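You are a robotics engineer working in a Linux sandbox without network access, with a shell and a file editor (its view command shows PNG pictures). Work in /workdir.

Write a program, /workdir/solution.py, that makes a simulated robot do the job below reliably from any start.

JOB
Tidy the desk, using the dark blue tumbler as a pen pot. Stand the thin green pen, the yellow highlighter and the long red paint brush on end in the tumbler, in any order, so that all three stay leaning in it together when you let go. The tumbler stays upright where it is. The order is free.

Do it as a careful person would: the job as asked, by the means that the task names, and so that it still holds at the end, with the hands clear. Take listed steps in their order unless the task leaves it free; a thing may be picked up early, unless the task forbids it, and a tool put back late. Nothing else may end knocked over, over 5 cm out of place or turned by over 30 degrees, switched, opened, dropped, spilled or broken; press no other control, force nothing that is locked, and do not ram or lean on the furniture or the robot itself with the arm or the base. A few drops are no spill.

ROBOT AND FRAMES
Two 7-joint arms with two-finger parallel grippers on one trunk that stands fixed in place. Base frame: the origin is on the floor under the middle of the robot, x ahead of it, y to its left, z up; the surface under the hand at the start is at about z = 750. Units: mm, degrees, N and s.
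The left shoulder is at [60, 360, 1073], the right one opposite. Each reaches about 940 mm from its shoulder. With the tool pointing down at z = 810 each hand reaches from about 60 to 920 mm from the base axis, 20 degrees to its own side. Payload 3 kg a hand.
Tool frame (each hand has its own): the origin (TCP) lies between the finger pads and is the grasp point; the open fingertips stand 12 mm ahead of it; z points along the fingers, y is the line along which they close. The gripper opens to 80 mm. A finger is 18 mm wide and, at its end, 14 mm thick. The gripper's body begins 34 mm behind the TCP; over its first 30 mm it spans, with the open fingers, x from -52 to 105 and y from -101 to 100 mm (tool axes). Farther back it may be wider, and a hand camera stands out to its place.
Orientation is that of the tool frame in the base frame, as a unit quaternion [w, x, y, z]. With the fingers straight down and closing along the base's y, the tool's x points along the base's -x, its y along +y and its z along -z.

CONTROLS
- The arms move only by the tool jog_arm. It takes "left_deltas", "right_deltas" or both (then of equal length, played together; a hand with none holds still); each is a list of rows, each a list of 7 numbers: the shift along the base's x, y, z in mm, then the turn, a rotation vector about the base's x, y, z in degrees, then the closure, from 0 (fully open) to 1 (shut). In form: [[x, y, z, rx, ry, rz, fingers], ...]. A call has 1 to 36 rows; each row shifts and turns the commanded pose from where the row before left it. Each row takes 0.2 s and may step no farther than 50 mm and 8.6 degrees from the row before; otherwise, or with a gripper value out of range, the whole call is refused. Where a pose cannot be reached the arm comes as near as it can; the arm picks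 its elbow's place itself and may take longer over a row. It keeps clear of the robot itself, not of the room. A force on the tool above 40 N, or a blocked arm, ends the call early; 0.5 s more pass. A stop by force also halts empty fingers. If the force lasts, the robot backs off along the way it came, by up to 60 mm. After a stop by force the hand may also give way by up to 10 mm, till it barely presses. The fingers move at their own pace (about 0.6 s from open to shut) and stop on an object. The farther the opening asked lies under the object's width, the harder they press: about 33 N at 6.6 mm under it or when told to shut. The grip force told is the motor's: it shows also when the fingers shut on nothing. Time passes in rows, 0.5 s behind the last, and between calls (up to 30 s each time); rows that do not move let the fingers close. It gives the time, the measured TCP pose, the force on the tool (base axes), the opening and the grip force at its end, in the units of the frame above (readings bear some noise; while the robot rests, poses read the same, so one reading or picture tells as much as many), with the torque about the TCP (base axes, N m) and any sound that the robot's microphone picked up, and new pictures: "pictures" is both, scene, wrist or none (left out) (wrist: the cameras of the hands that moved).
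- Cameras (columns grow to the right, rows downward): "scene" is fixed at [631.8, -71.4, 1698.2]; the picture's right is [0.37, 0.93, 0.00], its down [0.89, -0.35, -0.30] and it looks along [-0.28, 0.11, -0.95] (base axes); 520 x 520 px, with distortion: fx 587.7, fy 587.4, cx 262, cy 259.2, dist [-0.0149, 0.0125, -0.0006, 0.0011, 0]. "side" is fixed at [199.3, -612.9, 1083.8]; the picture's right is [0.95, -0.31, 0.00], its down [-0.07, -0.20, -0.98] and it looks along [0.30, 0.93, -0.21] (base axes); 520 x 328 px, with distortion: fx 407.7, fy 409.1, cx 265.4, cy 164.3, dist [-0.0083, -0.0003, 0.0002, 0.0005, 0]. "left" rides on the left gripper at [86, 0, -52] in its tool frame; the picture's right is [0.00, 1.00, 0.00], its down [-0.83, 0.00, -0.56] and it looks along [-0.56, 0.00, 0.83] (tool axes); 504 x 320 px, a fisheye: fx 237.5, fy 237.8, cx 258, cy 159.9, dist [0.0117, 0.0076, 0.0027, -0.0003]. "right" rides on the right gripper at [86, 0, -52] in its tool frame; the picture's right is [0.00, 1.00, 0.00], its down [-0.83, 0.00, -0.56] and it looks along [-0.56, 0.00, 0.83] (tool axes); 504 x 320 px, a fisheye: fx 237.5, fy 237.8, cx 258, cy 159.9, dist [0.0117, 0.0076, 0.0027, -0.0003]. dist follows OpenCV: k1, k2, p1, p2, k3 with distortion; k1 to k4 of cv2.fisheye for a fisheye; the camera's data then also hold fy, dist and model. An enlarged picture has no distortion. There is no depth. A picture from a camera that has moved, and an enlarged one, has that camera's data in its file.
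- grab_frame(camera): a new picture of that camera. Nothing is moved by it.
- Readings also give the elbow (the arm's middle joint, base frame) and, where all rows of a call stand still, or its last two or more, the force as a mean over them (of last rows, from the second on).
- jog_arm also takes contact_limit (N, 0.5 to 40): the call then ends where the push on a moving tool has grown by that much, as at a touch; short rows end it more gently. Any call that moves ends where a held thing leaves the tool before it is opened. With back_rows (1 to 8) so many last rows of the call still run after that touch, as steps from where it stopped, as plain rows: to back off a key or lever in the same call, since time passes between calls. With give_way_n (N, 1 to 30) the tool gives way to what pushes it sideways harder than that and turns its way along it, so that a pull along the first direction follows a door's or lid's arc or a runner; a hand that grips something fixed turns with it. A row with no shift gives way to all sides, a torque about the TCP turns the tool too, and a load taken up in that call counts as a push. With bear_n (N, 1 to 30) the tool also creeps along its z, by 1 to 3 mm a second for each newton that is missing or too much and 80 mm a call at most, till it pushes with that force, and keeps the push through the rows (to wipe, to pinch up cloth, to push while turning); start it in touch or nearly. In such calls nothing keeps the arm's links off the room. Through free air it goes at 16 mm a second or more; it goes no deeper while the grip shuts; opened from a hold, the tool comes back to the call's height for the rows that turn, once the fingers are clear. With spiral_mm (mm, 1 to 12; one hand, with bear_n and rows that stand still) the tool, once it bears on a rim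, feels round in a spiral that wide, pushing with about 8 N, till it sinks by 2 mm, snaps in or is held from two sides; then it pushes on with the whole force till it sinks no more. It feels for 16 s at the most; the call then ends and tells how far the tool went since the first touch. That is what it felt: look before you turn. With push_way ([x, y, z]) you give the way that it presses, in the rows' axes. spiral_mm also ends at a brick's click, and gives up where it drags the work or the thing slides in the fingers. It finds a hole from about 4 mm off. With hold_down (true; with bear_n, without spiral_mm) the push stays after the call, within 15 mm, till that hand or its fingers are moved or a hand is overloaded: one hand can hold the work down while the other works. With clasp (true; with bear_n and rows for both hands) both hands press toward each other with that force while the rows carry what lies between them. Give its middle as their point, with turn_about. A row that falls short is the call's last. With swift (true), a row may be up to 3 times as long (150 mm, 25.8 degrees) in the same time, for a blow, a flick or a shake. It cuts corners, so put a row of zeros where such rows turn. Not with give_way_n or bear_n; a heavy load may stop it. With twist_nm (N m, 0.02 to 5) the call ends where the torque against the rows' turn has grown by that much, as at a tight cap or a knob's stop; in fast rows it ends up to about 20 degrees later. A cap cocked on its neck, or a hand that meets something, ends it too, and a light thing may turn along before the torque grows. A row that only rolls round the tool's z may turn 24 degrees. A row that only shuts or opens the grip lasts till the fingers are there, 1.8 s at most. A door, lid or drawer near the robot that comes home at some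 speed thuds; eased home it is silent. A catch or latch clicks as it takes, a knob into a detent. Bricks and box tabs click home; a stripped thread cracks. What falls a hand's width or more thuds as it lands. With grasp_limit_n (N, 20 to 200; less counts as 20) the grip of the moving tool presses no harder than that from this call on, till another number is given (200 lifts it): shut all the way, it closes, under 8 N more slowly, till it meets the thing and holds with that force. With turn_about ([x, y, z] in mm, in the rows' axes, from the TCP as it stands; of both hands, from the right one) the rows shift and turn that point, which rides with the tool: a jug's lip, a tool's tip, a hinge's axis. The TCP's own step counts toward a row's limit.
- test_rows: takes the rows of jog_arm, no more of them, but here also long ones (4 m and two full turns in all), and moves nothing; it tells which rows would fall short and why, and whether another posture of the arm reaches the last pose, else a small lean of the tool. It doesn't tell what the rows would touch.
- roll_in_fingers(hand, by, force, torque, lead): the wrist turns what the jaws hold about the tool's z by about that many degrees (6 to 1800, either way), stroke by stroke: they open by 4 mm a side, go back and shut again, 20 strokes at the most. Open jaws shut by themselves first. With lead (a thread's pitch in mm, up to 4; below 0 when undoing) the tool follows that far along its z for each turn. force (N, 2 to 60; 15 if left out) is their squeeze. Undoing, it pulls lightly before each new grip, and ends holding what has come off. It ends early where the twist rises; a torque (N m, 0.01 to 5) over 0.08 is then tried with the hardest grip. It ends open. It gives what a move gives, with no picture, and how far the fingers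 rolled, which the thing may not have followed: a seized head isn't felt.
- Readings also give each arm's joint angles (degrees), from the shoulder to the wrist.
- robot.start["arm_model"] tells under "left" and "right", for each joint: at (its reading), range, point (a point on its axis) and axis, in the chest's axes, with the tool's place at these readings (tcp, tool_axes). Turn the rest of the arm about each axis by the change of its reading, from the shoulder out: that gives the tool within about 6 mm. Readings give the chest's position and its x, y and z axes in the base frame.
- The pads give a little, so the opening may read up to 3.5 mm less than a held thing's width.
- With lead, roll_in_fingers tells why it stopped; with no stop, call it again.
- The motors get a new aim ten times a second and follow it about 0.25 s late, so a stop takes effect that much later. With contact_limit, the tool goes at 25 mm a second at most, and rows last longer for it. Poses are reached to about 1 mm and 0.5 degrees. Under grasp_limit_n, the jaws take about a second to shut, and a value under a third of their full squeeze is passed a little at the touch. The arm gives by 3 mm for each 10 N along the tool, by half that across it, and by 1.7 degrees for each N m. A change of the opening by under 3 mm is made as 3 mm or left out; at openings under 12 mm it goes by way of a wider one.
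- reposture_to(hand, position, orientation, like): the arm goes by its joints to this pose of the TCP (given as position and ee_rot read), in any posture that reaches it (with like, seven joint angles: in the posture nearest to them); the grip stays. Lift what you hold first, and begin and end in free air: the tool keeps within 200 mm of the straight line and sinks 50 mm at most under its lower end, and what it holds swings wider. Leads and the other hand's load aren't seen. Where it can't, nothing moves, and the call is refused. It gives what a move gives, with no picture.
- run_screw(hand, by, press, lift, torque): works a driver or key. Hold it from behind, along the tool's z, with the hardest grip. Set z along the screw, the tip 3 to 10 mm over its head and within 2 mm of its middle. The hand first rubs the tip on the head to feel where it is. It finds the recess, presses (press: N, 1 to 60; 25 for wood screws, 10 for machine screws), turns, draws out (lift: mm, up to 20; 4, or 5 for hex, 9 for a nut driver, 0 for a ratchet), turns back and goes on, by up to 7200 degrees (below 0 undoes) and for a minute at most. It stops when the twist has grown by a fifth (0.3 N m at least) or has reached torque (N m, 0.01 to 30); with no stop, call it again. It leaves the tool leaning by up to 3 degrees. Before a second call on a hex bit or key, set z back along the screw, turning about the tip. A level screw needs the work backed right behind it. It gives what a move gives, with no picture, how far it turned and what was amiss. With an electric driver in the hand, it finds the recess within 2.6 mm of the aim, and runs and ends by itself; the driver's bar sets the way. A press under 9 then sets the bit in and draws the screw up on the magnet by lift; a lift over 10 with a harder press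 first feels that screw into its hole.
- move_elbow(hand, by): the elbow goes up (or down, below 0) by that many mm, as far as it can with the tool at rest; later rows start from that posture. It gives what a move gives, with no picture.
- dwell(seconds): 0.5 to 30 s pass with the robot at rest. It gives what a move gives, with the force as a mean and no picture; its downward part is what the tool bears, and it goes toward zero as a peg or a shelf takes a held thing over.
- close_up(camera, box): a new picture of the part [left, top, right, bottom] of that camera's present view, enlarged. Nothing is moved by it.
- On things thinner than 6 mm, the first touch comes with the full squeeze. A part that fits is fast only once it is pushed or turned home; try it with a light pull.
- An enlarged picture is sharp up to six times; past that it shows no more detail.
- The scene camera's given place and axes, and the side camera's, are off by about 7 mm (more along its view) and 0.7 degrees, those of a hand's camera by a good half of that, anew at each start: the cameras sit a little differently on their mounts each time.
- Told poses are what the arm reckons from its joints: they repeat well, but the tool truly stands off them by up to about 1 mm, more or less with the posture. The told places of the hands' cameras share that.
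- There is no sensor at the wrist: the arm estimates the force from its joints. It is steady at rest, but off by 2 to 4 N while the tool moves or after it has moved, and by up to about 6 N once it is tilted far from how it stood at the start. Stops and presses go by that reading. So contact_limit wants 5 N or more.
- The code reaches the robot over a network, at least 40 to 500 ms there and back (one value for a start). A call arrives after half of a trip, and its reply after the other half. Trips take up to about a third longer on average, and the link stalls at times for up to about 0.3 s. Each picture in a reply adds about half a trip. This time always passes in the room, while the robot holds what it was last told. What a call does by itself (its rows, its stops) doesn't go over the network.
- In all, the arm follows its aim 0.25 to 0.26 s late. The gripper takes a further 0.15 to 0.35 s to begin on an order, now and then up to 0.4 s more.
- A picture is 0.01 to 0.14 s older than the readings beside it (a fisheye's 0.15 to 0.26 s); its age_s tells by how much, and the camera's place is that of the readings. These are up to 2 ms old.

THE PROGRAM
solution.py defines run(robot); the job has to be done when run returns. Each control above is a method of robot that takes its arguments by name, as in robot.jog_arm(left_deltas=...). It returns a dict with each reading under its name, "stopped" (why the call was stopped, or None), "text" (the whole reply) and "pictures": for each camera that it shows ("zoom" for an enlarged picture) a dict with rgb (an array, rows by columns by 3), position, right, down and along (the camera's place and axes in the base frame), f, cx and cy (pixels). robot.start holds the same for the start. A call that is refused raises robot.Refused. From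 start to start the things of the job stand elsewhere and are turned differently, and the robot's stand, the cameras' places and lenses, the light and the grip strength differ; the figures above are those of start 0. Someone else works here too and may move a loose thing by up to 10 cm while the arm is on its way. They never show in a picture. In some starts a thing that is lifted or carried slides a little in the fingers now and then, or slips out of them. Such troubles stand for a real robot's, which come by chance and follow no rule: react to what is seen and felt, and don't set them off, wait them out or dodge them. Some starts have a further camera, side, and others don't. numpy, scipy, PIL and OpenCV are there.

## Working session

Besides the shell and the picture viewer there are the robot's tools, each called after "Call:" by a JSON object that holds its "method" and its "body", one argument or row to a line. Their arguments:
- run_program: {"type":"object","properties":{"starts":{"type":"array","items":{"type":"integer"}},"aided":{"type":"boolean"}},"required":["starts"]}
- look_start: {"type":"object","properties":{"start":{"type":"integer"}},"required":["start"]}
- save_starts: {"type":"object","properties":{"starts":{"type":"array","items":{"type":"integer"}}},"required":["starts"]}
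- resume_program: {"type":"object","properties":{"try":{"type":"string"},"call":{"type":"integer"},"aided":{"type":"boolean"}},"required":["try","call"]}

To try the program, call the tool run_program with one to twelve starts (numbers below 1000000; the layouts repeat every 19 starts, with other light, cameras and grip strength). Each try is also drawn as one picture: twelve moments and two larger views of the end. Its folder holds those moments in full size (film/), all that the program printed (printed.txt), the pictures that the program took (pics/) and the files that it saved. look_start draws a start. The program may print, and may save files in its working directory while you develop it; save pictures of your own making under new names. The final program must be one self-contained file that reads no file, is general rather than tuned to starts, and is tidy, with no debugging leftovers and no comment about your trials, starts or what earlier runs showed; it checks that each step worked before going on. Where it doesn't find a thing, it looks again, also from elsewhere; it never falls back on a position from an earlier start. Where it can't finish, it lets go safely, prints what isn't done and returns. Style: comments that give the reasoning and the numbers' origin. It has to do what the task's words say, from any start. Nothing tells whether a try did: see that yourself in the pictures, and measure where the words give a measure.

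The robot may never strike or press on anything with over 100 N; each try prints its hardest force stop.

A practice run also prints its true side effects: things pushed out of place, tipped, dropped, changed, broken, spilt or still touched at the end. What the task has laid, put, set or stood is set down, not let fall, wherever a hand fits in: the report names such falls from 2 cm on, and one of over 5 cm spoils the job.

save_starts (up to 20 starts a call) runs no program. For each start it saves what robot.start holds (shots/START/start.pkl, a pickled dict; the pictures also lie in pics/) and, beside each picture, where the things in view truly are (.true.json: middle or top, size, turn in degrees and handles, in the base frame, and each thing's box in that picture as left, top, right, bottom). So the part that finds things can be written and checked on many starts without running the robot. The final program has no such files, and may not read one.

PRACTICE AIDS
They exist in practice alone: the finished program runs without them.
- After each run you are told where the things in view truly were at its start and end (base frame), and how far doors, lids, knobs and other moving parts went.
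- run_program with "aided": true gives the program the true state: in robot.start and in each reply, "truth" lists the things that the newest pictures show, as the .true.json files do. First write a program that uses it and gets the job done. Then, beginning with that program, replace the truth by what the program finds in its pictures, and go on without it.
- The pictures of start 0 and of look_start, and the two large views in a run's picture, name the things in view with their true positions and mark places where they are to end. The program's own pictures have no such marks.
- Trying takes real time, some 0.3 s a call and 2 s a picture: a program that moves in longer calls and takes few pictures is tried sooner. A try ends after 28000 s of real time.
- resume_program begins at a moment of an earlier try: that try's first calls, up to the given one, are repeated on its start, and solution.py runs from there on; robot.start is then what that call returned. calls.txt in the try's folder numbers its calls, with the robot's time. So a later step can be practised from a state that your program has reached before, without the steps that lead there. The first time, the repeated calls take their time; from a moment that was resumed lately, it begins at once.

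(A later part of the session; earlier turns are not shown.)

View /workdir/m.png

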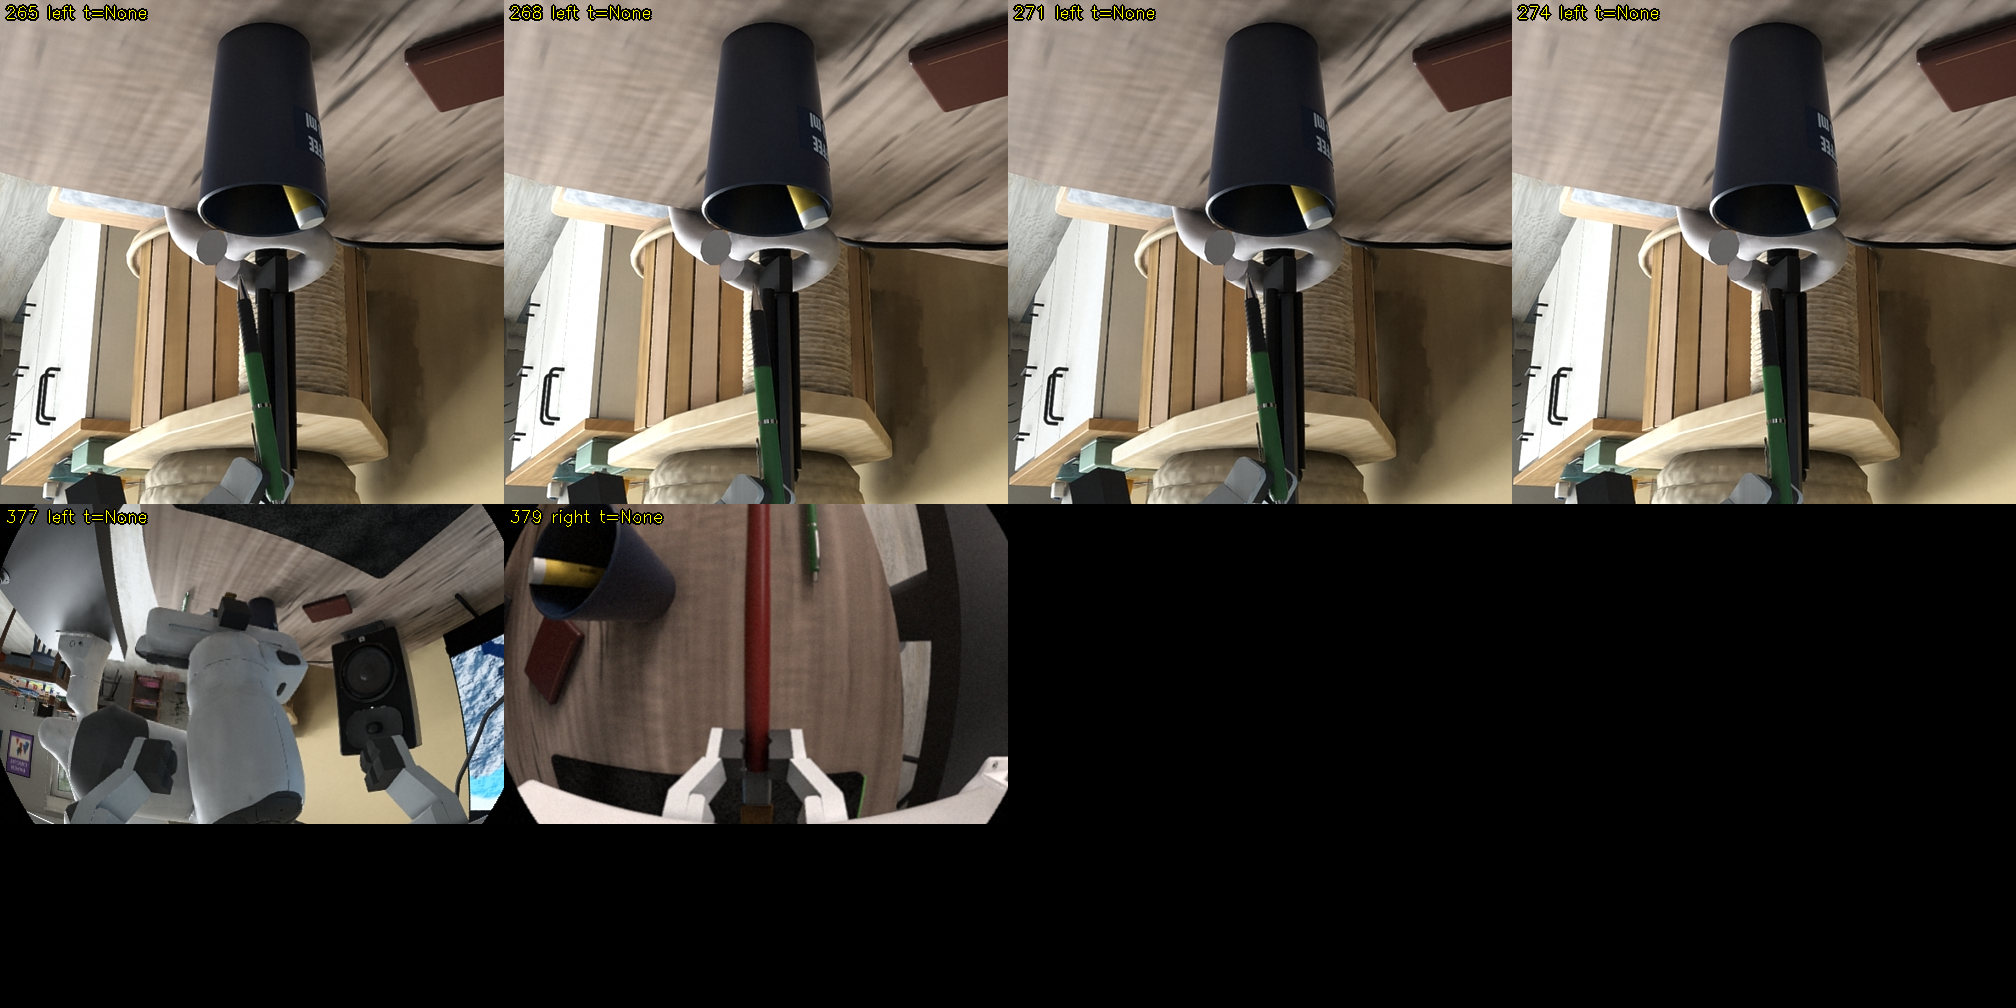

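```bash
cd /workdir; ls; ls dev; wc -l dev/p*.py; cat dev/build.sh; cat dev/p1.py
```

```text
dev
m.png
m1.png
m2.png
m_left.png
m_right.png
m_scene.png
m_side.png
pics
runs
shots
solution.py
start0
tab.py
a1.py
a10.py
a11.py
a12.py
a13.py
a14.py
a15.py
a2.py
a3.py
a4.py
a5.py
a6.py
a7.py
a8.py
a9.py
b1.py
b10.py
b11.py
b12.py
b13.py
b14.py
b15.py
b2.py
b3.py
b4.py
b5.py
b6.py
b7.py
b8.py
b9.py
base.py
build.sh
cam.py
e1.py
e2.py
e3.py
e4.py
e5.py
kin.py
layouts.pkl
ld.py
mont.py
mounts.pkl
p1.py
p2.py
p2b.py
p3.py
p4.py
rec.py
replay.py
show.py
sim.py
state.py
tw.py
  361 dev/p1.py
  141 dev/p2.py
  242 dev/p2b.py
  264 dev/p3.py
  337 dev/p4.py
 1345 total
#!/bin/bash
cd /workdir; cat dev/p1.py dev/p2.py dev/p2b.py dev/p3.py dev/p4.py > solution.py
[ "$1" = rec ] && cat dev/rec.py >> solution.py
python3 -c "import ast;ast.parse(open('solution.py').read())"; wc -l solution.py
"""Stand a pen, a highlighter and a paint brush on end in a tumbler.

Each of the three (a "rod" below) is pinched near one end with the hand leaning back along it, so that a
turn of the wrist stands it up with the hand still above it. It is then lowered along a free line into the
tumbler until its foot touches the floor, and let go. One arm works at a time. The other waits at its home
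pose, from where its camera watches the tumbler and how the rod sits in the fingers.

Units are mm, degrees and N. A pose is (x, y, z, yaw, roll, pitch): the TCP, and turns about z, x and y of a
hand that points straight down with its camera toward the robot. Yaw is not wrapped, so it also tells which
way round the wrist is wound.
"""
import functools
import itertools
from collections import Counter, namedtuple

import cv2
import numpy as np
from scipy.optimize import least_squares, minimize
from scipy.spatial.transform import Rotation

# ---------------------------------------------------------------- sizes of the things and of the robot

DESK = 750.0                     # the desk's top, as the robot's description gives it
WORK_AREA = (230, 800, -330, 400)  # x and y range searched: the end of the desk that both arms reach

# Measured on maps of the desk, from the foot of the microphone boom's post: the mat's end, and the desk's own.
MAT = np.array([(-359, 680), (-353, 455), (52, 464), (48, 680)])
DESK_OUTLINE = np.array([(-415, 680), (-380, 300), (-325, 100), (-305, 45), (-260, 12), (300, 10), (300, 680)])

# The tumbler is a cone, 115 high, 79 across at the rim and 60 at the base; its floor lies 3 above the desk.
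RIM, FLOOR = DESK + 115, DESK + 3
RIM_RADIUS, BASE_RADIUS, WALL = 39.5, 30.0, 2.5

# A rod runs from its tail to its head (the highlighter's cap, the pen's point, the brush's bristles).
# `bands` are its stretches of colour, (from, to, tone, weight) measured from the tail, its own paint first.
# `holds` are the ways to hold it, (head down?, distance from the foot to the pinch, cost): the pinch has to
# stay about at the rim, 112 over the floor, and leave some length beyond it. The pen goes in point down
# and the brush bristles up.
Kind = namedtuple("Kind", "name length radius bands holds")
HIGHLIGHTER = Kind("highlighter", 122, 8.5, ((7, 122, "yellow", 1), (0, 7, "white", 0.3)), ((True, 110, 0), (False, 110, 0)))
PEN = Kind("pen", 142, 5.0, ((10, 92, "green", 1), (92, 125, "dark", 0.3)), ((True, 122, 0), (True, 114, 10)))
BRUSH = Kind("paint brush", 183, 6.0, ((0, 140, "red", 1), (160, 183, "yellow", 0.3)), ((False, 130, 0), (False, 150, 8)))
KINDS = (HIGHLIGHTER, PEN, BRUSH)  # shortest first: the fingers then stay above what is already in the tumbler

UP = np.array([0.0, 0.0, 1.0])
HAND_DOWN = np.diag([-1.0, 1.0, -1.0])
FULL_OPENING = 80.0
TOUCH = 7.0  # N; the force reading drifts by up to 4 while the arm moves

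# Home: high beside the work area, short of the microphone boom, the camera looking across the desk.
HOME = {"left": np.array([415.0, 385, 1085, -66, 0, -10]), "right": np.array([415.0, -280, 1085, 66, 0, -10])}


class Trouble(Exception):
    """A step did not work, but may on another try; the message says what was seen or felt."""


class GivenUp(Exception):
    """There is no safe way to go on."""


# ---------------------------------------------------------------- geometry

def unit(v):
    return v / np.linalg.norm(v, axis=-1, keepdims=True)


def grid(*values):
    """All combinations of the values, one in each row."""
    return np.array(list(itertools.product(*values)), float)


def ring(radius, count):
    angle = np.linspace(0, 2 * np.pi, count, endpoint=False)
    return radius * np.c_[np.cos(angle), np.sin(angle)]


def at_height(xy, z):
    xy = np.asarray(xy, float)
    return np.concatenate([xy, np.broadcast_to(z, xy.shape[:-1])[..., None]], axis=-1)


def tool_axes(pose):
    return Rotation.from_euler("ZXY", np.asarray(pose)[..., 3:], degrees=True).as_matrix() @ HAND_DOWN


def from_tool(poses, points):
    """Where points of the tool frame lie at each of the poses: an array of poses by points by 3."""
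    poses = np.atleast_2d(poses)
    return poses[:, None, :3] + np.einsum("nab,mb->nma", tool_axes(poses), points)


def to_tool(pose, points):
    return (points - pose[:3]) @ tool_axes(pose)


def shifted(pose, shift):
    moved = np.array(pose, float)
    moved[..., :3] += shift
    return moved


def steps(waypoints, mm=28.0, degrees=6.0):
    """The poses after the first waypoint, in steps well within a row's limits (50 mm, 8.6 degrees)."""
    poses = []
    for a, b in zip(waypoints, waypoints[1:]):
        turn = np.hypot(np.abs(b - a)[3:5].sum(), b[5] - a[5])
        count = int(np.ceil(max(np.linalg.norm(b[:3] - a[:3]) / mm, turn / degrees, 1)))
        poses.extend(np.linspace(a, b, count + 1)[1:])
    return np.array(poses)


def segment_distance(points, a, b):
    along = b - a
    share = np.clip((points - a) @ along / max(along @ along, 1e-9), 0, 1)
    return np.linalg.norm(points - a - share[..., None] * along, axis=-1)


def balls_at(centres, radius):
    """Rows of (x, y, z, radius): everything that moves is modelled as such balls."""
    centres = np.asarray(centres, float)
    return np.concatenate([centres, np.full(centres.shape[:-1] + (1,), float(radius))], axis=-1)


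def hand_balls(opening):
    """The hand in its tool frame, as measured in pictures; fine at the fingers, which enter the tumbler."""
    gap = opening / 2
    pads = balls_at(grid((-6.5, 6.5), (gap + 3, gap + 11.5), (9, 1.5, -6)), 3)
    flare = balls_at([(x, gap + y, z) for x in (-5.5, 5.5) for y, z in ((13, -14), (18, -22), (21, -30))], 5)
    finger = np.vstack([pads, flare])
    return np.vstack([
        finger, finger * (1, -1, 1, 1),
        balls_at(grid((-13, 13), np.linspace(-93, 93, 14), (-43,)), 9),      # the body's front edges
        balls_at(grid((0,), np.linspace(-80, 80, 7), (-62, -94)), 25),       # the body
        balls_at(grid((-44,), (-9, 9), (-56, -67, -78)), 9),                 # the block on its back
        balls_at([(95, 0, -68)], 23),                                        # the camera
        balls_at([(72, 0, -78), (55, 0, -86), (38, 0, -92)], 11),            # its stalk
        balls_at([(0, 0, -135)], 50),                                        # the last link
        balls_at([(45, 45, -130), (45, -45, -130), (62, 62, -130), (62, -62, -130)], 28),  # its handle, either side
    ])


class Rod(namedtuple("Rod", "kind foot top head_down")):
    """A rod's axis. `foot` is the end that goes down into the tumbler: the head if `head_down`, else the tail."""

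    @property
    def middle(self):
        return (self.foot + self.top) / 2

    @property
    def way(self):
        return unit(self.top - self.foot)

    def with_foot(self, head_down):
        return self if head_down == self.head_down else Rod(self.kind, self.top, self.foot, head_down)

    def moved(self, shift):
        return self._replace(foot=self.foot + shift, top=self.top + shift)

    def apart(self, other):
        """How far the ends of two sightings of the rod lie apart."""
        other = other.with_foot(self.head_down)
        return max(np.linalg.norm(self.foot - other.foot), np.linalg.norm(self.top - other.top))

    def balls(self):
        inset = self.kind.radius * self.way
        return balls_at(np.linspace(self.foot + inset, self.top - inset, 16), self.kind.radius)


class World:
    """What a moving arm has to keep clear of, as last seen."""

    def __init__(self):
        self.tumbler = None   # (x, y) of its axis
        self.lying = {}       # kind: Rod on the desk
        self.standing = {}    # kind: Rod in the tumbler
        self.post = None      # (x, y) of the microphone boom's post
        self.fixtures = []    # capsules (end, end, radius) round the boom and its neighbours
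        self.clutter = []     # capsules round other things on the desk

    def gap(self, balls, without=None, hollow=False):
        """Least distance from each set of balls (..., n, 4) to the things; the desk's top is not counted."""
        centres = balls[..., :3]
        rods = [r for r in (*self.lying.values(), *self.standing.values()) if r.kind is not without]
        capsules = self.fixtures + self.clutter + [(r.foot + r.kind.radius * r.way, r.top - r.kind.radius / 2 * r.way,
                                                    r.kind.radius) for r in rods]
        distance = capsule_distance(balls, capsules)
        if self.tumbler is not None:
            section = np.stack([np.linalg.norm(centres[..., :2] - self.tumbler, axis=-1), centres[..., 2]], axis=-1)
            rim = np.array([RIM_RADIUS - WALL / 2, RIM - WALL / 2])
            shell = segment_distance(section, np.array([BASE_RADIUS - WALL / 2, DESK]), rim) - WALL / 2
            if not hollow:
                shell = np.where(section[..., 0] < rim[0], section[..., 1] - RIM, shell)
            distance = np.minimum(distance, shell)
        return (distance - balls[..., 3]).min(axis=-1)


def capsule_distance(balls, capsules, reach=60.0):
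    """Distance from the balls' centres to the nearest capsule; those far from all the balls are skipped."""
    centres = balls[..., :3]
    flat = centres.reshape(-1, 3)
    margin = balls[..., 3].max() + reach
    low, high = flat.min(axis=0) - margin, flat.max(axis=0) + margin
    distance = np.full(centres.shape[:-1], margin)
    for a, b, radius in capsules:
        if (np.minimum(a, b) - radius < high).all() and (np.maximum(a, b) + radius > low).all():
            distance = np.minimum(distance, segment_distance(centres, a, b) - radius)
    return distance


def fixtures_round(post):
    """Capsules round the microphone boom and the furniture by it, from the found foot of its post."""
    parts = (
        ((0, 0, 0), (0, 25, 505), 32),           # the post
        ((0, 25, 505), (0, 556, 490), 40),       # the boom, across the desk
        ((0, 580, 480), (0, 740, 370), 95),      # the microphone in its mount
        ((0, 5, -8), (0, 5, -8), 72),            # the sock knotted round the post
        ((-75, 25, 28), (-95, -25, 5), 22),      # its end, over the desk's edge
        ((238, 261, 0), (238, 261, 260), 148),   # the speaker
        ((-215, 628, 5), (-155, 628, 5), 42),    # the mouse
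        ((330, 450, 250), (330, 1100, 250), 150),  # the monitor
        ((190, -290, 0), (190, -290, 330), 240),   # the cat tree beside the desk
    )
    origin = at_height(post, DESK)
    return [(origin + a, origin + b, radius) for a, b, radius in parts]


# ---------------------------------------------------------------- an arm

class Arm:
    """One arm: its readings, a model of its joints, and its moves."""

    def __init__(self, robot, side):
        self.robot, self.side = robot, side
        model = robot.start["arm_model"][side]
        chest, origin = np.array(robot.start["chest axes"], float).T, np.array(robot.start["chest position"], float)
        self.zero, self.limits = np.radians(model["at"]), np.radians(model["range"])
        self.points = np.array(model["point"]) @ chest.T + origin
        self.axes = unit(np.array(model["axis"]) @ chest.T)
        self.tcp, self.tool = chest @ model["tcp"] + origin, chest @ np.array(model["tool_axes"]).T
        self.cross = np.array([np.cross(np.eye(3), axis) for axis in self.axes])
        self.pose = np.zeros(6)
        self.closure = 0.0
        self.home_joints = None
        self.read(robot.start)

    def read(self, reply):
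        w, x, y, z = reply[f"{self.side}_ee_rot"]
        turn = Rotation.from_quat([x, y, z, w]) * Rotation.from_matrix(HAND_DOWN)
        yaw, roll, pitch = turn.as_euler("ZXY", degrees=True)
        yaw += 360 * round((self.pose[3] - yaw) / 360)
        self.pose = np.array([*reply[f"{self.side}_position"], yaw, roll, pitch])
        self.joints = np.radians(reply[f"{self.side}_joint angles"])
        self.opening = reply[f"{self.side}_opening"]
        self.force = np.array(reply[f"{self.side}_force"], float)

    def chain(self, joints):
        """Each joint's point and axis, the TCP and the tool's axes at these joint angles."""
        change = (joints - self.zero)[:, None, None]
        turns = np.eye(3) + np.sin(change) * self.cross + (1 - np.cos(change)) * self.cross @ self.cross
        turn, shift, points, axes = np.eye(3), np.zeros(3), [], []
        for point, axis, own in zip(self.points, self.axes, turns):
            points.append(turn @ point + shift)
            axes.append(turn @ axis)
            turn = turn @ own
            shift = points[-1] - turn @ point
        return np.array(points), np.array(axes), turn @ self.tcp + shift, turn @ self.tool

    def follow(self, joints, poses):
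        """The joint angles along the poses, or None if the arm would fall short or whip through a dead point.

        jog_arm moves the joints as little as it can and leaves it to the others when one is at its end, so
        least-norm steps foretell its postures to a few degrees."""
        def least_norm(jacobian, error):
            return jacobian.T @ np.linalg.solve(jacobian @ jacobian.T + 1e-6 * np.eye(6), error)

        track = []
        for pose, wanted in zip(poses, tool_axes(poses)):
            before = joints
            for _ in range(2):
                points, axes, tcp, tool = self.chain(joints)
                error = np.r_[(pose[:3] - tcp) / 1000, cv2.Rodrigues(wanted @ tool.T)[0][:, 0]]
                jacobian = np.c_[np.cross(axes, tcp - points) / 1000, axes].T
                step = least_norm(jacobian, error)
                allowed = np.clip(step, *(self.limits.T - joints))
                free = allowed == step
                if not free.all():
                    step = allowed * ~free + least_norm(jacobian * free, error - jacobian @ (allowed * ~free))
                joints = joints + step
            near_end = np.minimum(joints - self.limits[:, 0], self.limits[:, 1] - joints) < np.radians(3)
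            # The elbow's bend sets the reach, and no other joint can stand in for it.
            if near_end.sum() > 1 or near_end[3] or np.abs(joints - before).max() > np.radians(20):
                return None
            track.append(joints)
        return np.array(track)

    def link_balls(self, joints):
        """Forearm and wrist. The elbow stays near the shoulder, where there is nothing to hit."""
        points, axes, tcp, tool = self.chain(joints)
        wrist, across = points[4], axes[5]
        back = axes[4] * np.sign(axes[4] @ (points[3] - wrist))
        forearm = [(*(wrist + b * back + side * across), r) for b, side, r in (
            (330, 0, 70), (230, 0, 80), (150, 60, 62), (150, -60, 62), (70, 75, 58), (70, -75, 58), (0, 75, 60),
            (0, -75, 60), (0, 0, 65))]
        head = [(*(tcp + z * tool[:, 2] + side * across), 56) for z, side in ((-245, 0), (-200, 25), (-200, -25))]
        return np.array(forearm + head)

    def column(self):
        """A capsule round the arm's base and shoulder."""
        return at_height(self.points[0, :2], DESK), self.points[0], 115

    def capsules(self):
        """The whole arm as it stands, as an obstacle for the other one."""
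        points, _, tcp, tool = self.chain(self.joints)
        body = tcp - 65 * tool[:, 2]
        return [self.column(), (points[0], points[3], 100), (points[3], points[4], 130),
                (tcp - 110 * tool[:, 2], tcp - 230 * tool[:, 2], 95),
                (body - 65 * tool[:, 1], body + 65 * tool[:, 1], 80), (body, body + 95 * tool[:, 0], 30)]

    def rows(self, poses):
        path = np.vstack([self.pose, poses])
        axes = tool_axes(path)
        turns = Rotation.from_matrix(axes[1:] @ axes[:-1].transpose(0, 2, 1)).as_rotvec(degrees=True)
        return np.c_[np.diff(path[:, :3], axis=0), turns, np.full(len(poses), self.closure)].tolist()

    def jog(self, poses, **options):
        """Run through the poses; gives the reason if the move was stopped."""
        for first in range(0, len(poses), 36):
            part = poses[first:first + 36]
            reply = self.robot.jog_arm(**{f"{self.side}_deltas": self.rows(part)}, **options)
            self.pose[3] = (self.pose[3] + part[-1, 3]) / 2 if reply["stopped"] else part[-1, 3]
            self.read(reply)
            if reply["stopped"]:
                return reply["stopped"]
        return None

    def move(self, *waypoints, **pace):
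        """Go through the waypoints in free air and make sure of having arrived."""
        stopped = self.jog(steps([self.pose, *waypoints], **pace))
        if stopped:
            raise Trouble(stopped)
        miss = np.abs(self.pose - waypoints[-1])
        if miss[:3].max() > 5 or miss[3:].max() > 3:
            raise Trouble(f"the {self.side} hand fell short of its aim")

    def feel(self, goal, mm):
        """Go slowly toward `goal` in rows of `mm`; tells whether a touch ended the move."""
        stopped = self.jog(steps([self.pose, goal], mm=mm), contact_limit=TOUCH)
        if stopped and self.closure == 1 and "left the tool" in stopped:
            raise Trouble(stopped)
        return bool(stopped)

    def set_down(self, goal, way):
        """Go down against `way` till a touch, expected at `goal`, and ease off; the last bit is felt in short rows."""
        touched = self.feel(shifted(goal, 9 * way), 5) or self.feel(shifted(goal, -5 * way), 0.8)
        if touched:
            self.move(shifted(self.pose, way))

    def set_jaws(self, opening):
        self.closure = 1 - opening / FULL_OPENING
        self.jog(self.pose[None])
```

```bash
cd /workdir; cat dev/p2.py
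```

```text
# ---------------------------------------------------------------- pictures

class View:
    """A picture and its camera. `mount` corrects the told camera: a shift (mm) and a turn (degrees) in its own axes."""

    def __init__(self, camera, picture, mount=np.zeros(6)):
        self.camera, self.picture = camera, picture
        self.rgb = picture["rgb"]
        self.correct(mount)
        self.focal = np.array([picture["f"], picture.get("fy", picture["f"])])
        self.fisheye = picture.get("model") == "fisheye"
        self.centre = np.array([picture["cx"], picture["cy"]]) - 0.5 * self.fisheye  # told from the first pixel's corner
        self.hidden = np.zeros(self.rgb.shape[:2], np.uint8)

    def correct(self, mount):
        self.mount = mount
        told = Rotation.from_matrix(np.array([self.picture[axis] for axis in ("right", "down", "along")], float).T)
        self.origin = self.picture["position"] + told.apply(mount[:3])
        self.axes = (told * Rotation.from_rotvec(mount[3:], degrees=True)).as_matrix()

    def hide(self, balls):
        """Mark what these balls (a hand, the tumbler) cover, so that it counts neither for nor against a thing."""
        balls = balls[unit(balls[:, :3] - self.origin) @ self.axes[:, 2] > 0.2]
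        across = unit(np.cross(balls[:, :3] - self.origin, self.axes[:, 2] + 1e-3))
        centres = self.pixels(balls[:, :3])
        radii = np.linalg.norm(self.pixels(balls[:, :3] + across * balls[:, 3:]) - centres, axis=-1)
        covered = np.zeros_like(self.hidden)
        for centre, radius in zip(centres, radii):
            cv2.circle(covered, tuple(int(c) for c in centre), int(radius), 1, -1)
        self.hidden = self.hidden | cv2.morphologyEx(covered, cv2.MORPH_CLOSE, np.ones((15, 15), np.uint8))

    def without_tumbler(self, centre):
        """A copy in which the tumbler and what stands in it are hidden, for seeking things that lie on the desk."""
        view = View(self.camera, self.picture, self.mount)
        view.hidden = self.hidden
        walls = [at_height(centre + ring(BASE_RADIUS - 6 + share * (RIM_RADIUS - BASE_RADIUS), 20), DESK + 6 + share * (RIM - DESK))
                 for share in np.linspace(0, 1, 12)]
        view.hide(balls_at(np.vstack([*walls, at_height(centre + grid(*[(-20, 0, 20)] * 2), RIM)]), 6))
        return view

    def tones(self):
        """How much each pixel looks like each colour, from about 0 (the desk's wood) to 1.

        Ratios of the channels don't change with the exposure. As logarithms of (red/green, blue/green), wood is
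        (0.15, -0.1), the highlighter (0.15, -0.75), the pen (-0.35, -0.4), the brush (0.7, -0.05) and the tumbler
        (-0.2, 0.35); against the light all are paler."""
        red, green, blue = np.log(self.rgb.astype(np.float32) + 8).transpose(2, 0, 1)
        u, v = red - green, blue - green
        tones = {"yellow": (-v - 0.15 + np.minimum(u, 0)) / 0.55,
                 "green": (0.03 - np.maximum(u, v)) / 0.3,
                 "red": (u - 0.1 + np.minimum(v, 0)) / 0.45,
                 "blue": (v - u + 0.25) / 0.6,
                 "white": (blue - 3.6) / 1.5 - 2 * np.abs(u - v),
                 "dark": (5.2 - (red + green + blue) / 3) / 1.3}
        return {name: np.where(self.hidden, np.nan, np.clip(tone, 0, 1.4)) for name, tone in tones.items()}

    def pixels(self, points):
        local = (points - self.origin) @ self.axes
        off_axis = np.hypot(local[..., 0], local[..., 1]) + 1e-9
        angle = np.arctan2(off_axis, local[..., 2])
        if self.fisheye:
            radius = angle * np.polyval([*self.picture["dist"][::-1], 1], angle ** 2)
        else:  # only enlarged pictures, which have no distortion
            radius = np.tan(np.minimum(angle, 1.5))
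        return local[..., :2] * (radius / off_axis)[..., None] * self.focal + self.centre

    def sample(self, image, points):
        """The image's values where the points show; NaN outside the picture."""
        where = self.pixels(points).astype(np.float32)
        values = cv2.remap(image, where.reshape(len(where), -1, 2), None, cv2.INTER_LINEAR, borderValue=(np.nan,) * 4)
        return values.reshape(where.shape[:-1] + image.shape[2:])

    def tone(self, name, points):
        return self.sample(self.tones[name], points)

    def on_level(self, seen_as, told_view, z):
        """Where the sight lines that `told_view` takes to these points truly meet the height z."""
        rays = (seen_as - told_view.origin) @ told_view.axes @ self.axes.T
        return self.origin + rays * ((z - self.origin[2]) / rays[:, 2])[:, None]


def desk_points(z, step=1.0):
    x0, x1, y0, y1 = WORK_AREA
    return at_height(np.stack(np.meshgrid(np.arange(x0, x1, step), np.arange(y0, y1, step), indexing="ij"), axis=-1), z)


def desk_grain(view):
    """The wood's grain as a map of the desk (1 mm a pixel), and where that map is usable."""
    points = desk_points(DESK)
    rgb = view.sample(view.rgb.astype(np.float32), points)
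    red, blue = rgb[..., 0], rgb[..., 2]
    steep = unit(view.origin - points)[..., 2] > 0.45
    wood = steep & (red > 30) & (red < 250) & (red > blue) & (red < 2 * blue)
    light = np.log(np.nan_to_num(rgb.mean(axis=-1), nan=100) + 10)
    return cv2.GaussianBlur(light, (0, 0), 1.2) - cv2.GaussianBlur(light, (0, 0), 6), wood


def grain_matches(first, second, reach):
    """Pairs of desk points at which two grain maps show the same patch of wood."""
    (grain_a, wood_a), (grain_b, wood_b) = first, second
    half, pairs = 20, []
    usable = cv2.blur((wood_a & wood_b).astype(np.float32), (2 * half + 9,) * 2) > 0.97
    edge = half + reach
    for i, j in itertools.product(range(edge, usable.shape[0] - edge, 25), range(edge, usable.shape[1] - edge, 25)):
        if not usable[i, j]:
            continue
        fit = cv2.matchTemplate(grain_b[i - edge:i + edge + 1, j - edge:j + edge + 1],
                                grain_a[i - half:i + half + 1, j - half:j + half + 1], cv2.TM_CCOEFF_NORMED)
        u, v = np.unravel_index(fit.argmax(), fit.shape)
        if fit[u, v] > 0.65 and 0 < u < 2 * reach and 0 < v < 2 * reach:
            fine = [(line[0] - line[2]) / (2 * (line[0] - 2 * line[1] + line[2]) - 1e-9)  # the top of a parabola
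                    for line in (fit[u - 1:u + 2, v], fit[u, v - 1:v + 2])]
            pairs.append(((i, j), (i + u - reach + fine[0], j + v - reach + fine[1])))
    return at_height(np.reshape(pairs, (-1, 2, 2)) + (WORK_AREA[0], WORK_AREA[2]), DESK)


def calibrate(views):
    """The hand cameras' mount errors (some 4 mm and 0.4 degrees), from the wood grain seen from several sides."""
    prior = np.tile([4, 4, 4, 0.5, 0.5, 0.5], 2)
    errors = np.zeros(12)

    def corrected(values):
        return [View(v.camera, v.picture, values[:6] if v.camera == "left" else values[6:]) for v in views]

    for reach in (18, 5):
        used = corrected(errors)
        grains = [desk_grain(view) for view in used]
        matches = [(a, b, grain_matches(grains[a], grains[b], reach)) for a, b in itertools.combinations(range(len(used)), 2)]

        def misfit(values):
            now = corrected(values)
            apart = [now[a].on_level(pairs[:, 0], used[a], DESK) - now[b].on_level(pairs[:, 1], used[b], DESK)
                     for a, b, pairs in matches]
            return np.r_[np.vstack(apart)[:, :2].ravel(), values / prior]

        errors = least_squares(misfit, errors, loss="soft_l1").x
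        errors = least_squares(misfit, errors, loss="cauchy", f_scale=0.7).x
    return {"left": errors[:6], "right": errors[6:]}
```

```bash
cd /workdir; cat dev/p2b.py
```

```text
# ---------------------------------------------------------------- finding things
#
# Each thing is found by laying its known shape over the pictures at many places and scoring the contrast
# between the shape's inside and what lies just outside it.

FAINT = 0.2  # a contrast between a rod's against the light (0.4 and up) and that of wood grain (under 0.1)


def known_mean(values, axis):
    """The mean of the values that are not NaN; 0 where there are none."""
    return np.nansum(values, axis=axis) / np.maximum(np.isfinite(values).sum(axis=axis), 1)


def climb(score, start, step):
    """Search round `start` in ever finer steps: the best parameters and their score."""
    offsets = grid(*[(0, -1, 1, -2, 2)] * len(start)) * step
    for scale in (1, 1 / 2, 1 / 4, 1 / 8):
        trials = start + offsets * scale
        scores = score(trials)
        start = trials[scores.argmax()]
    return start, scores.max()


def band_contrast(view, tone, points, ways, radius):
    """At points on the axes of rods (rods by points by 3): by how much the rod's tone passes that on its two sides."""
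    across = unit(np.cross(ways[:, None], points - view.origin))
    near, far = 1.25 * radius + 1, 1.25 * radius + 4
    offsets = np.array([-far, -near, -0.7 * radius, 0, 0.7 * radius, near, far])
    values = view.tone(tone, points[:, :, None] + offsets[:, None] * across[:, :, None])
    sides = values[..., :2].mean(axis=-1), values[..., 5:].mean(axis=-1)
    return values[..., 2:5].mean(axis=-1) - (np.fmax(*sides) + known_mean(np.stack(sides), 0)) / 2


def apparent_end(view, kind, tails, ways, along):
    """Where on its axis a band's end shows: seen at a slant, the rod's thickness shifts or lengthens a band."""
    cosine = np.sum(unit(tails + along * ways - view.origin) * ways, axis=1)
    shift = 0.8 * kind.radius * cosine / np.sqrt(np.maximum(1 - cosine ** 2, 0.1))  # 0.8: the mean over its width
    return along + (-np.abs(shift) if along == 0 else np.abs(shift) if along == kind.length else shift)[:, None]


def rod_score(views, kind, tails, ways):
    """How well rods with these tails and directions fit the views: each clear sight adds about 0.8.

    A stretch that is in view and lacks its colour counts against a place, one that is hidden does not count. So a
    single end in view is enough to tell how far along its own line the rod lies."""
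    total = 0
    for view, band in itertools.product(views, kind.bands):
        begin, end, tone, weight = band
        count = max((end - begin) // 3, 3)
        first, last = (apparent_end(view, kind, tails, ways, along) for along in (begin, end))
        along = first + (last - first) * (np.arange(count) + 0.5) / count
        if band is kind.bands[0]:  # the paint has to stop at its ends
            along = np.hstack([along, first - np.arange(1.5, 15, 3), last + np.arange(1.5, 15, 3)])
        contrast = np.minimum(band_contrast(view, tone, tails[:, None] + along[..., None] * ways[:, None], ways, kind.radius), 1)
        gain = np.nansum(contrast[:, :count] - FAINT, axis=1) - np.fmax(contrast[:, count:], 0).sum(axis=1)
        total = total + weight * gain / count
    return total


def runs_on(views, kind, tail, way):
    """How strongly the paint goes on well past either of its ends: the mat's green hem is like the pen but for that."""
    begin, end, tone, _ = kind.bands[0]
    beyond = np.arange(12, 45, 3)
    points = tail + np.array([begin - beyond, end + beyond])[..., None] * way
    contrast = [np.fmax(band_contrast(view, tone, points, np.array([way, way]), kind.radius), 0) for view in views]
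    return np.median(contrast, axis=-1).sum(axis=0).max()


def level_way(degrees):
    return at_height(np.stack([np.cos(np.radians(degrees)), np.sin(np.radians(degrees))], axis=-1), 0)


def lying_candidates(views, kind, count=4):
    """Middles and directions of the likeliest bars of the rod's paint on a map of the desk (2 mm a pixel)."""
    begin, end, tone, _ = kind.bands[0]
    half, beside = (end - begin) / 2, 2 * kind.radius + 5
    points = desk_points(DESK + kind.radius, 2.0)
    seen = known_mean(np.array([view.tone(tone, points) for view in views]), 0).astype(np.float32)
    x, y = np.mgrid[-110:111:2, -110:111:2]
    angles, responses = np.arange(0, 180, 7.5), []
    for way in level_way(angles):
        along, across = x * way[0] + y * way[1], y * way[0] - x * way[1]
        patches = [(np.abs(along - ahead) < length) & (np.abs(across - aside) < 4) for ahead, aside, length in (
            (0, 0, half), (0, -beside, half), (0, beside, half), (-half - 25, 0, 12), (half + 25, 0, 12))]
        bar, *around = (cv2.filter2D(seen, -1, np.float32(patch / patch.sum())) for patch in patches)
        responses.append(bar - np.max(around, axis=0))
    responses = np.array(responses)
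    for _ in range(count):
        k, i, j = np.unravel_index(responses.argmax(), responses.shape)
        yield points[i, j], angles[k]
        responses[:, max(i - 20, 0):i + 21, max(j - 20, 0):j + 21] = 0


def find_lying(views, kind):
    """The best fit of the rod lying on the desk, and its score."""
    paint_middle = sum(kind.bands[0][:2]) / 2
    fits = []
    for (centre, angle), flip in itertools.product(lying_candidates(views, kind), (0, 180)):
        def place(trials):
            ways = level_way(angle + flip + trials[:, 2])
            return centre + (trials[:, :1] - paint_middle) * ways + trials[:, 1:2] * np.cross(UP, ways), ways

        values, score = climb(lambda trials: rod_score(views, kind, *place(trials)), np.zeros(3), (8, 2, 2))
        (tail,), (way,) = place(values[None])
        fits.append((Rod(kind, tail, tail + kind.length * way, False), score - runs_on(views, kind, tail, way)))
    return max(fits, key=lambda fit: fit[1])


def find_held(view, pose, held):
    """The rod in the hand at `pose`, seen from the side, and its score.

    The pads keep it in the tool's x-z plane, in which it can slide along itself, creep across and pivot."""
    kind = held.kind
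    reach = -held.foot @ held.way
    pinch, tilt = held.foot + reach * held.way, np.arctan2(held.way[2], held.way[0])

    def place(trials):
        angle = tilt + np.radians(trials[:, 2])
        ways = np.c_[np.cos(angle), 0 * angle, np.sin(angle)]
        feet = pinch + (trials[:, :1] - reach) * ways + trials[:, 1:2] * np.cross((0, 1, 0), ways)
        return feet, feet + kind.length * ways

    def score(trials):
        feet, tops = (from_tool(pose, ends)[0] for ends in place(trials))
        tails, heads = (tops, feet) if held.head_down else (feet, tops)
        return rod_score([view], kind, tails, unit(heads - tails)) - 0.003 * np.abs(trials[:, 1])

    trials = grid(np.arange(-36, 37, 6), (-4, 0, 4), np.arange(-60, 61, 2.5))
    values, most = climb(score, trials[score(trials).argmax()], (3, 1.5, 1.2))
    (foot,), (top,) = place(values[None])
    return Rod(kind, foot, top, held.head_down), most


def tumbler_score(views, centres, offset):
    """The contrast in blue across the tumbler's outline, `offset` mm to either side, for each place of its axis."""
    flare = (RIM_RADIUS - BASE_RADIUS) / (RIM - DESK)
    share = np.linspace(0.06, 0.94, 8)
    total = 0
    for view in views:
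        toward = view.origin[:2] - centres
        # The sides show where the sight lines graze the cone; between them, the base's near arc and the rim's far one.
        graze = np.arccos(np.clip((BASE_RADIUS + flare * (view.origin[2] - DESK)) / np.linalg.norm(toward, axis=1), -1, 1))[:, None]
        angle = np.arctan2(toward[:, 1], toward[:, 0])[:, None] + np.hstack(
            [graze * (2 * share - 1), np.pi + (np.pi - graze) * (2 * share - 1), graze + 0 * share, -graze + 0 * share])
        height = np.r_[0 * share, 1 + 0 * share, share, share][:, None] * (RIM - DESK)
        outward = level_way(np.degrees(angle))
        points = at_height(centres, DESK)[:, None] + outward * (BASE_RADIUS - 1 + flare * height) + height * UP
        tangents = np.where(np.arange(32)[:, None] < 16, np.cross(UP, outward), UP + flare * outward)
        normals = unit(np.cross(tangents, points - view.origin))
        normals *= np.sign(np.sum(normals * (points - at_height(centres, (RIM + DESK) / 2)[:, None]), axis=-1, keepdims=True))
        contrast = 0
        for tone, weight in (("blue", 0.7), ("dark", 0.3)):
            contrast = contrast + weight * (view.tone(tone, points - offset * normals) - view.tone(tone, points + offset * normals))
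        total = total + np.nan_to_num(contrast).mean(axis=1)
    return total / len(views)


def find_tumbler(views, near=None):
    """The best place for the upright tumbler's axis, anywhere or within someone's 10 cm of `near`, and its score."""
    trials = desk_points(0, 7.0)[..., :2].reshape(-1, 2)
    if near is not None:
        trials = trials[np.linalg.norm(trials - near, axis=1) < 125]
    scores = tumbler_score(views, trials, 6)
    start, _ = climb(lambda centres: tumbler_score(views, centres, 3.5), trials[scores.argmax()], (3, 3))
    centre, _ = climb(lambda centres: tumbler_score(views, centres, 2), start, (1, 1))
    return centre, tumbler_score(views, centre[None], 4)[0]


def find_post(views):
    """The foot of the microphone boom's post, which tells where the desk stands, and its score.

    The post is dark, with a white sock knotted round it 28 mm over the desk. The tumbler may hide that, so the
    three edges of the black mat's end count as well."""
    hem = np.vstack([np.linspace(a, b, 10)[1:-1] for a, b in zip(MAT, MAT[1:])])
    inward = np.repeat([(1, 0), (0, 1), (-1, 0)], 8, axis=0)

    def score(centres, offset):
        axis = at_height(centres, DESK + 28)[:, None]
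        sock, post = axis + at_height(ring(45, 16), 0), axis + np.outer(np.arange(0, 200, 20), (0, 0.05, 1))
        on, off = (at_height(centres[:, None] + hem + side * offset * inward, DESK + 2) for side in (1, -1))
        return np.mean([np.nan_to_num(view.tone("dark", on) - view.tone("dark", off)).mean(axis=1)
                        + 0.3 * np.nan_to_num(view.tone("white", sock) - 0.4).mean(axis=1)
                        + 0.3 * np.nan_to_num(view.tone("dark", post) - 0.7).mean(axis=1) for view in views], axis=0)

    trials = desk_points(0, 8.0)[..., :2].reshape(-1, 2)
    return climb(lambda centres: score(centres, 4), trials[score(trials, 9).argmax()], (4, 4))


def find_standing(views, kind, tumbler, before=None):
    """The rod standing in the tumbler, and about how many mm of it the views show between them.

    Only its upper part shows, which tells little of where its foot is: that is drawn to where it was `before`."""
    def place(trials):
        feet = at_height(tumbler + trials[:, :2], FLOOR)
        return feet, unit(at_height(tumbler + trials[:, 2:], RIM) - feet)

    def score(trials, head_down):
        feet, ways = place(trials)
        total = 0
        for view, band in itertools.product(views, kind.bands):
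            begin, end, tone, weight = band
            inside = np.arange(begin + 1, end, 2.5)
            along = np.r_[inside, begin - np.array([1, 3.5, 6]), end + np.array([1, 3.5, 6])]
            height = kind.length - along if head_down else along
            own, height = (np.arange(len(along)) < len(inside))[height > 50], height[height > 50]
            if not own.any():
                continue
            points = feet[:, None] + height[:, None] * ways[:, None]
            sight = view.origin - points
            at_rim = points[..., :2] + sight[..., :2] * ((RIM - points[..., 2]) / sight[..., 2])[..., None]
            shows = (points[..., 2] > RIM) | (np.linalg.norm(at_rim - tumbler, axis=-1) < RIM_RADIUS - 4)
            contrast = band_contrast(view, tone, points, ways, kind.radius)
            gain = np.where(own, contrast - 0.15, -np.maximum(contrast, 0) * (band is kind.bands[0]))
            total = total + 2.5 * min(2 * weight, 1) * np.nansum(gain * shows, axis=1)
        outside = (shortfall(BASE_RADIUS - WALL / 2 - kind.radius, np.linalg.norm(trials[:, :2], axis=1))
                   + shortfall(RIM_RADIUS - kind.radius, np.linalg.norm(trials[:, 2:], axis=1)))
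        drawn = np.linalg.norm(feet - before.foot, axis=1) if before else 0
        return total - 3 * outside - 0.2 * drawn

    bottoms = np.vstack([ring(0, 1), ring(17, 8)])
    mouths = np.vstack([ring(radius, int(1.5 * radius) + 1) for radius in range(0, 33, 4)])
    trials = np.array([(*bottom, *mouth) for bottom in bottoms for mouth in mouths])
    fits = []
    for head_down in (before.head_down,) if before else (False, True):
        values, most = climb(lambda t: score(t, head_down), trials[score(trials, head_down).argmax()], (4, 4, 1.5, 1.5))
        (foot,), (way,) = place(values[None])
        fits.append((Rod(kind, foot, foot + kind.length * way, head_down), most))
    return max(fits, key=lambda fit: fit[1])


def find_clutter(views):
    """Capsules over the wallet, 14 high: whatever is red and much too broad for the brush."""
    points = desk_points(DESK + 7, 2.0)
    red = np.any([view.tone("red", points) > 0.35 for view in views], axis=0).astype(np.uint8)
    red = cv2.morphologyEx(red, cv2.MORPH_OPEN, cv2.getStructuringElement(cv2.MORPH_ELLIPSE, (21, 21)))
    capsules = []
    for outline in cv2.findContours(red, cv2.RETR_EXTERNAL, cv2.CHAIN_APPROX_SIMPLE)[0]:
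        a, b, c, d = at_height(2 * cv2.boxPoints(cv2.minAreaRect(outline))[:, ::-1] + points[0, 0, :2], DESK + 7)
        capsules += [(a + share * (d - a), b + share * (c - b), 8) for share in np.linspace(0, 1, 8)]
    return capsules
```

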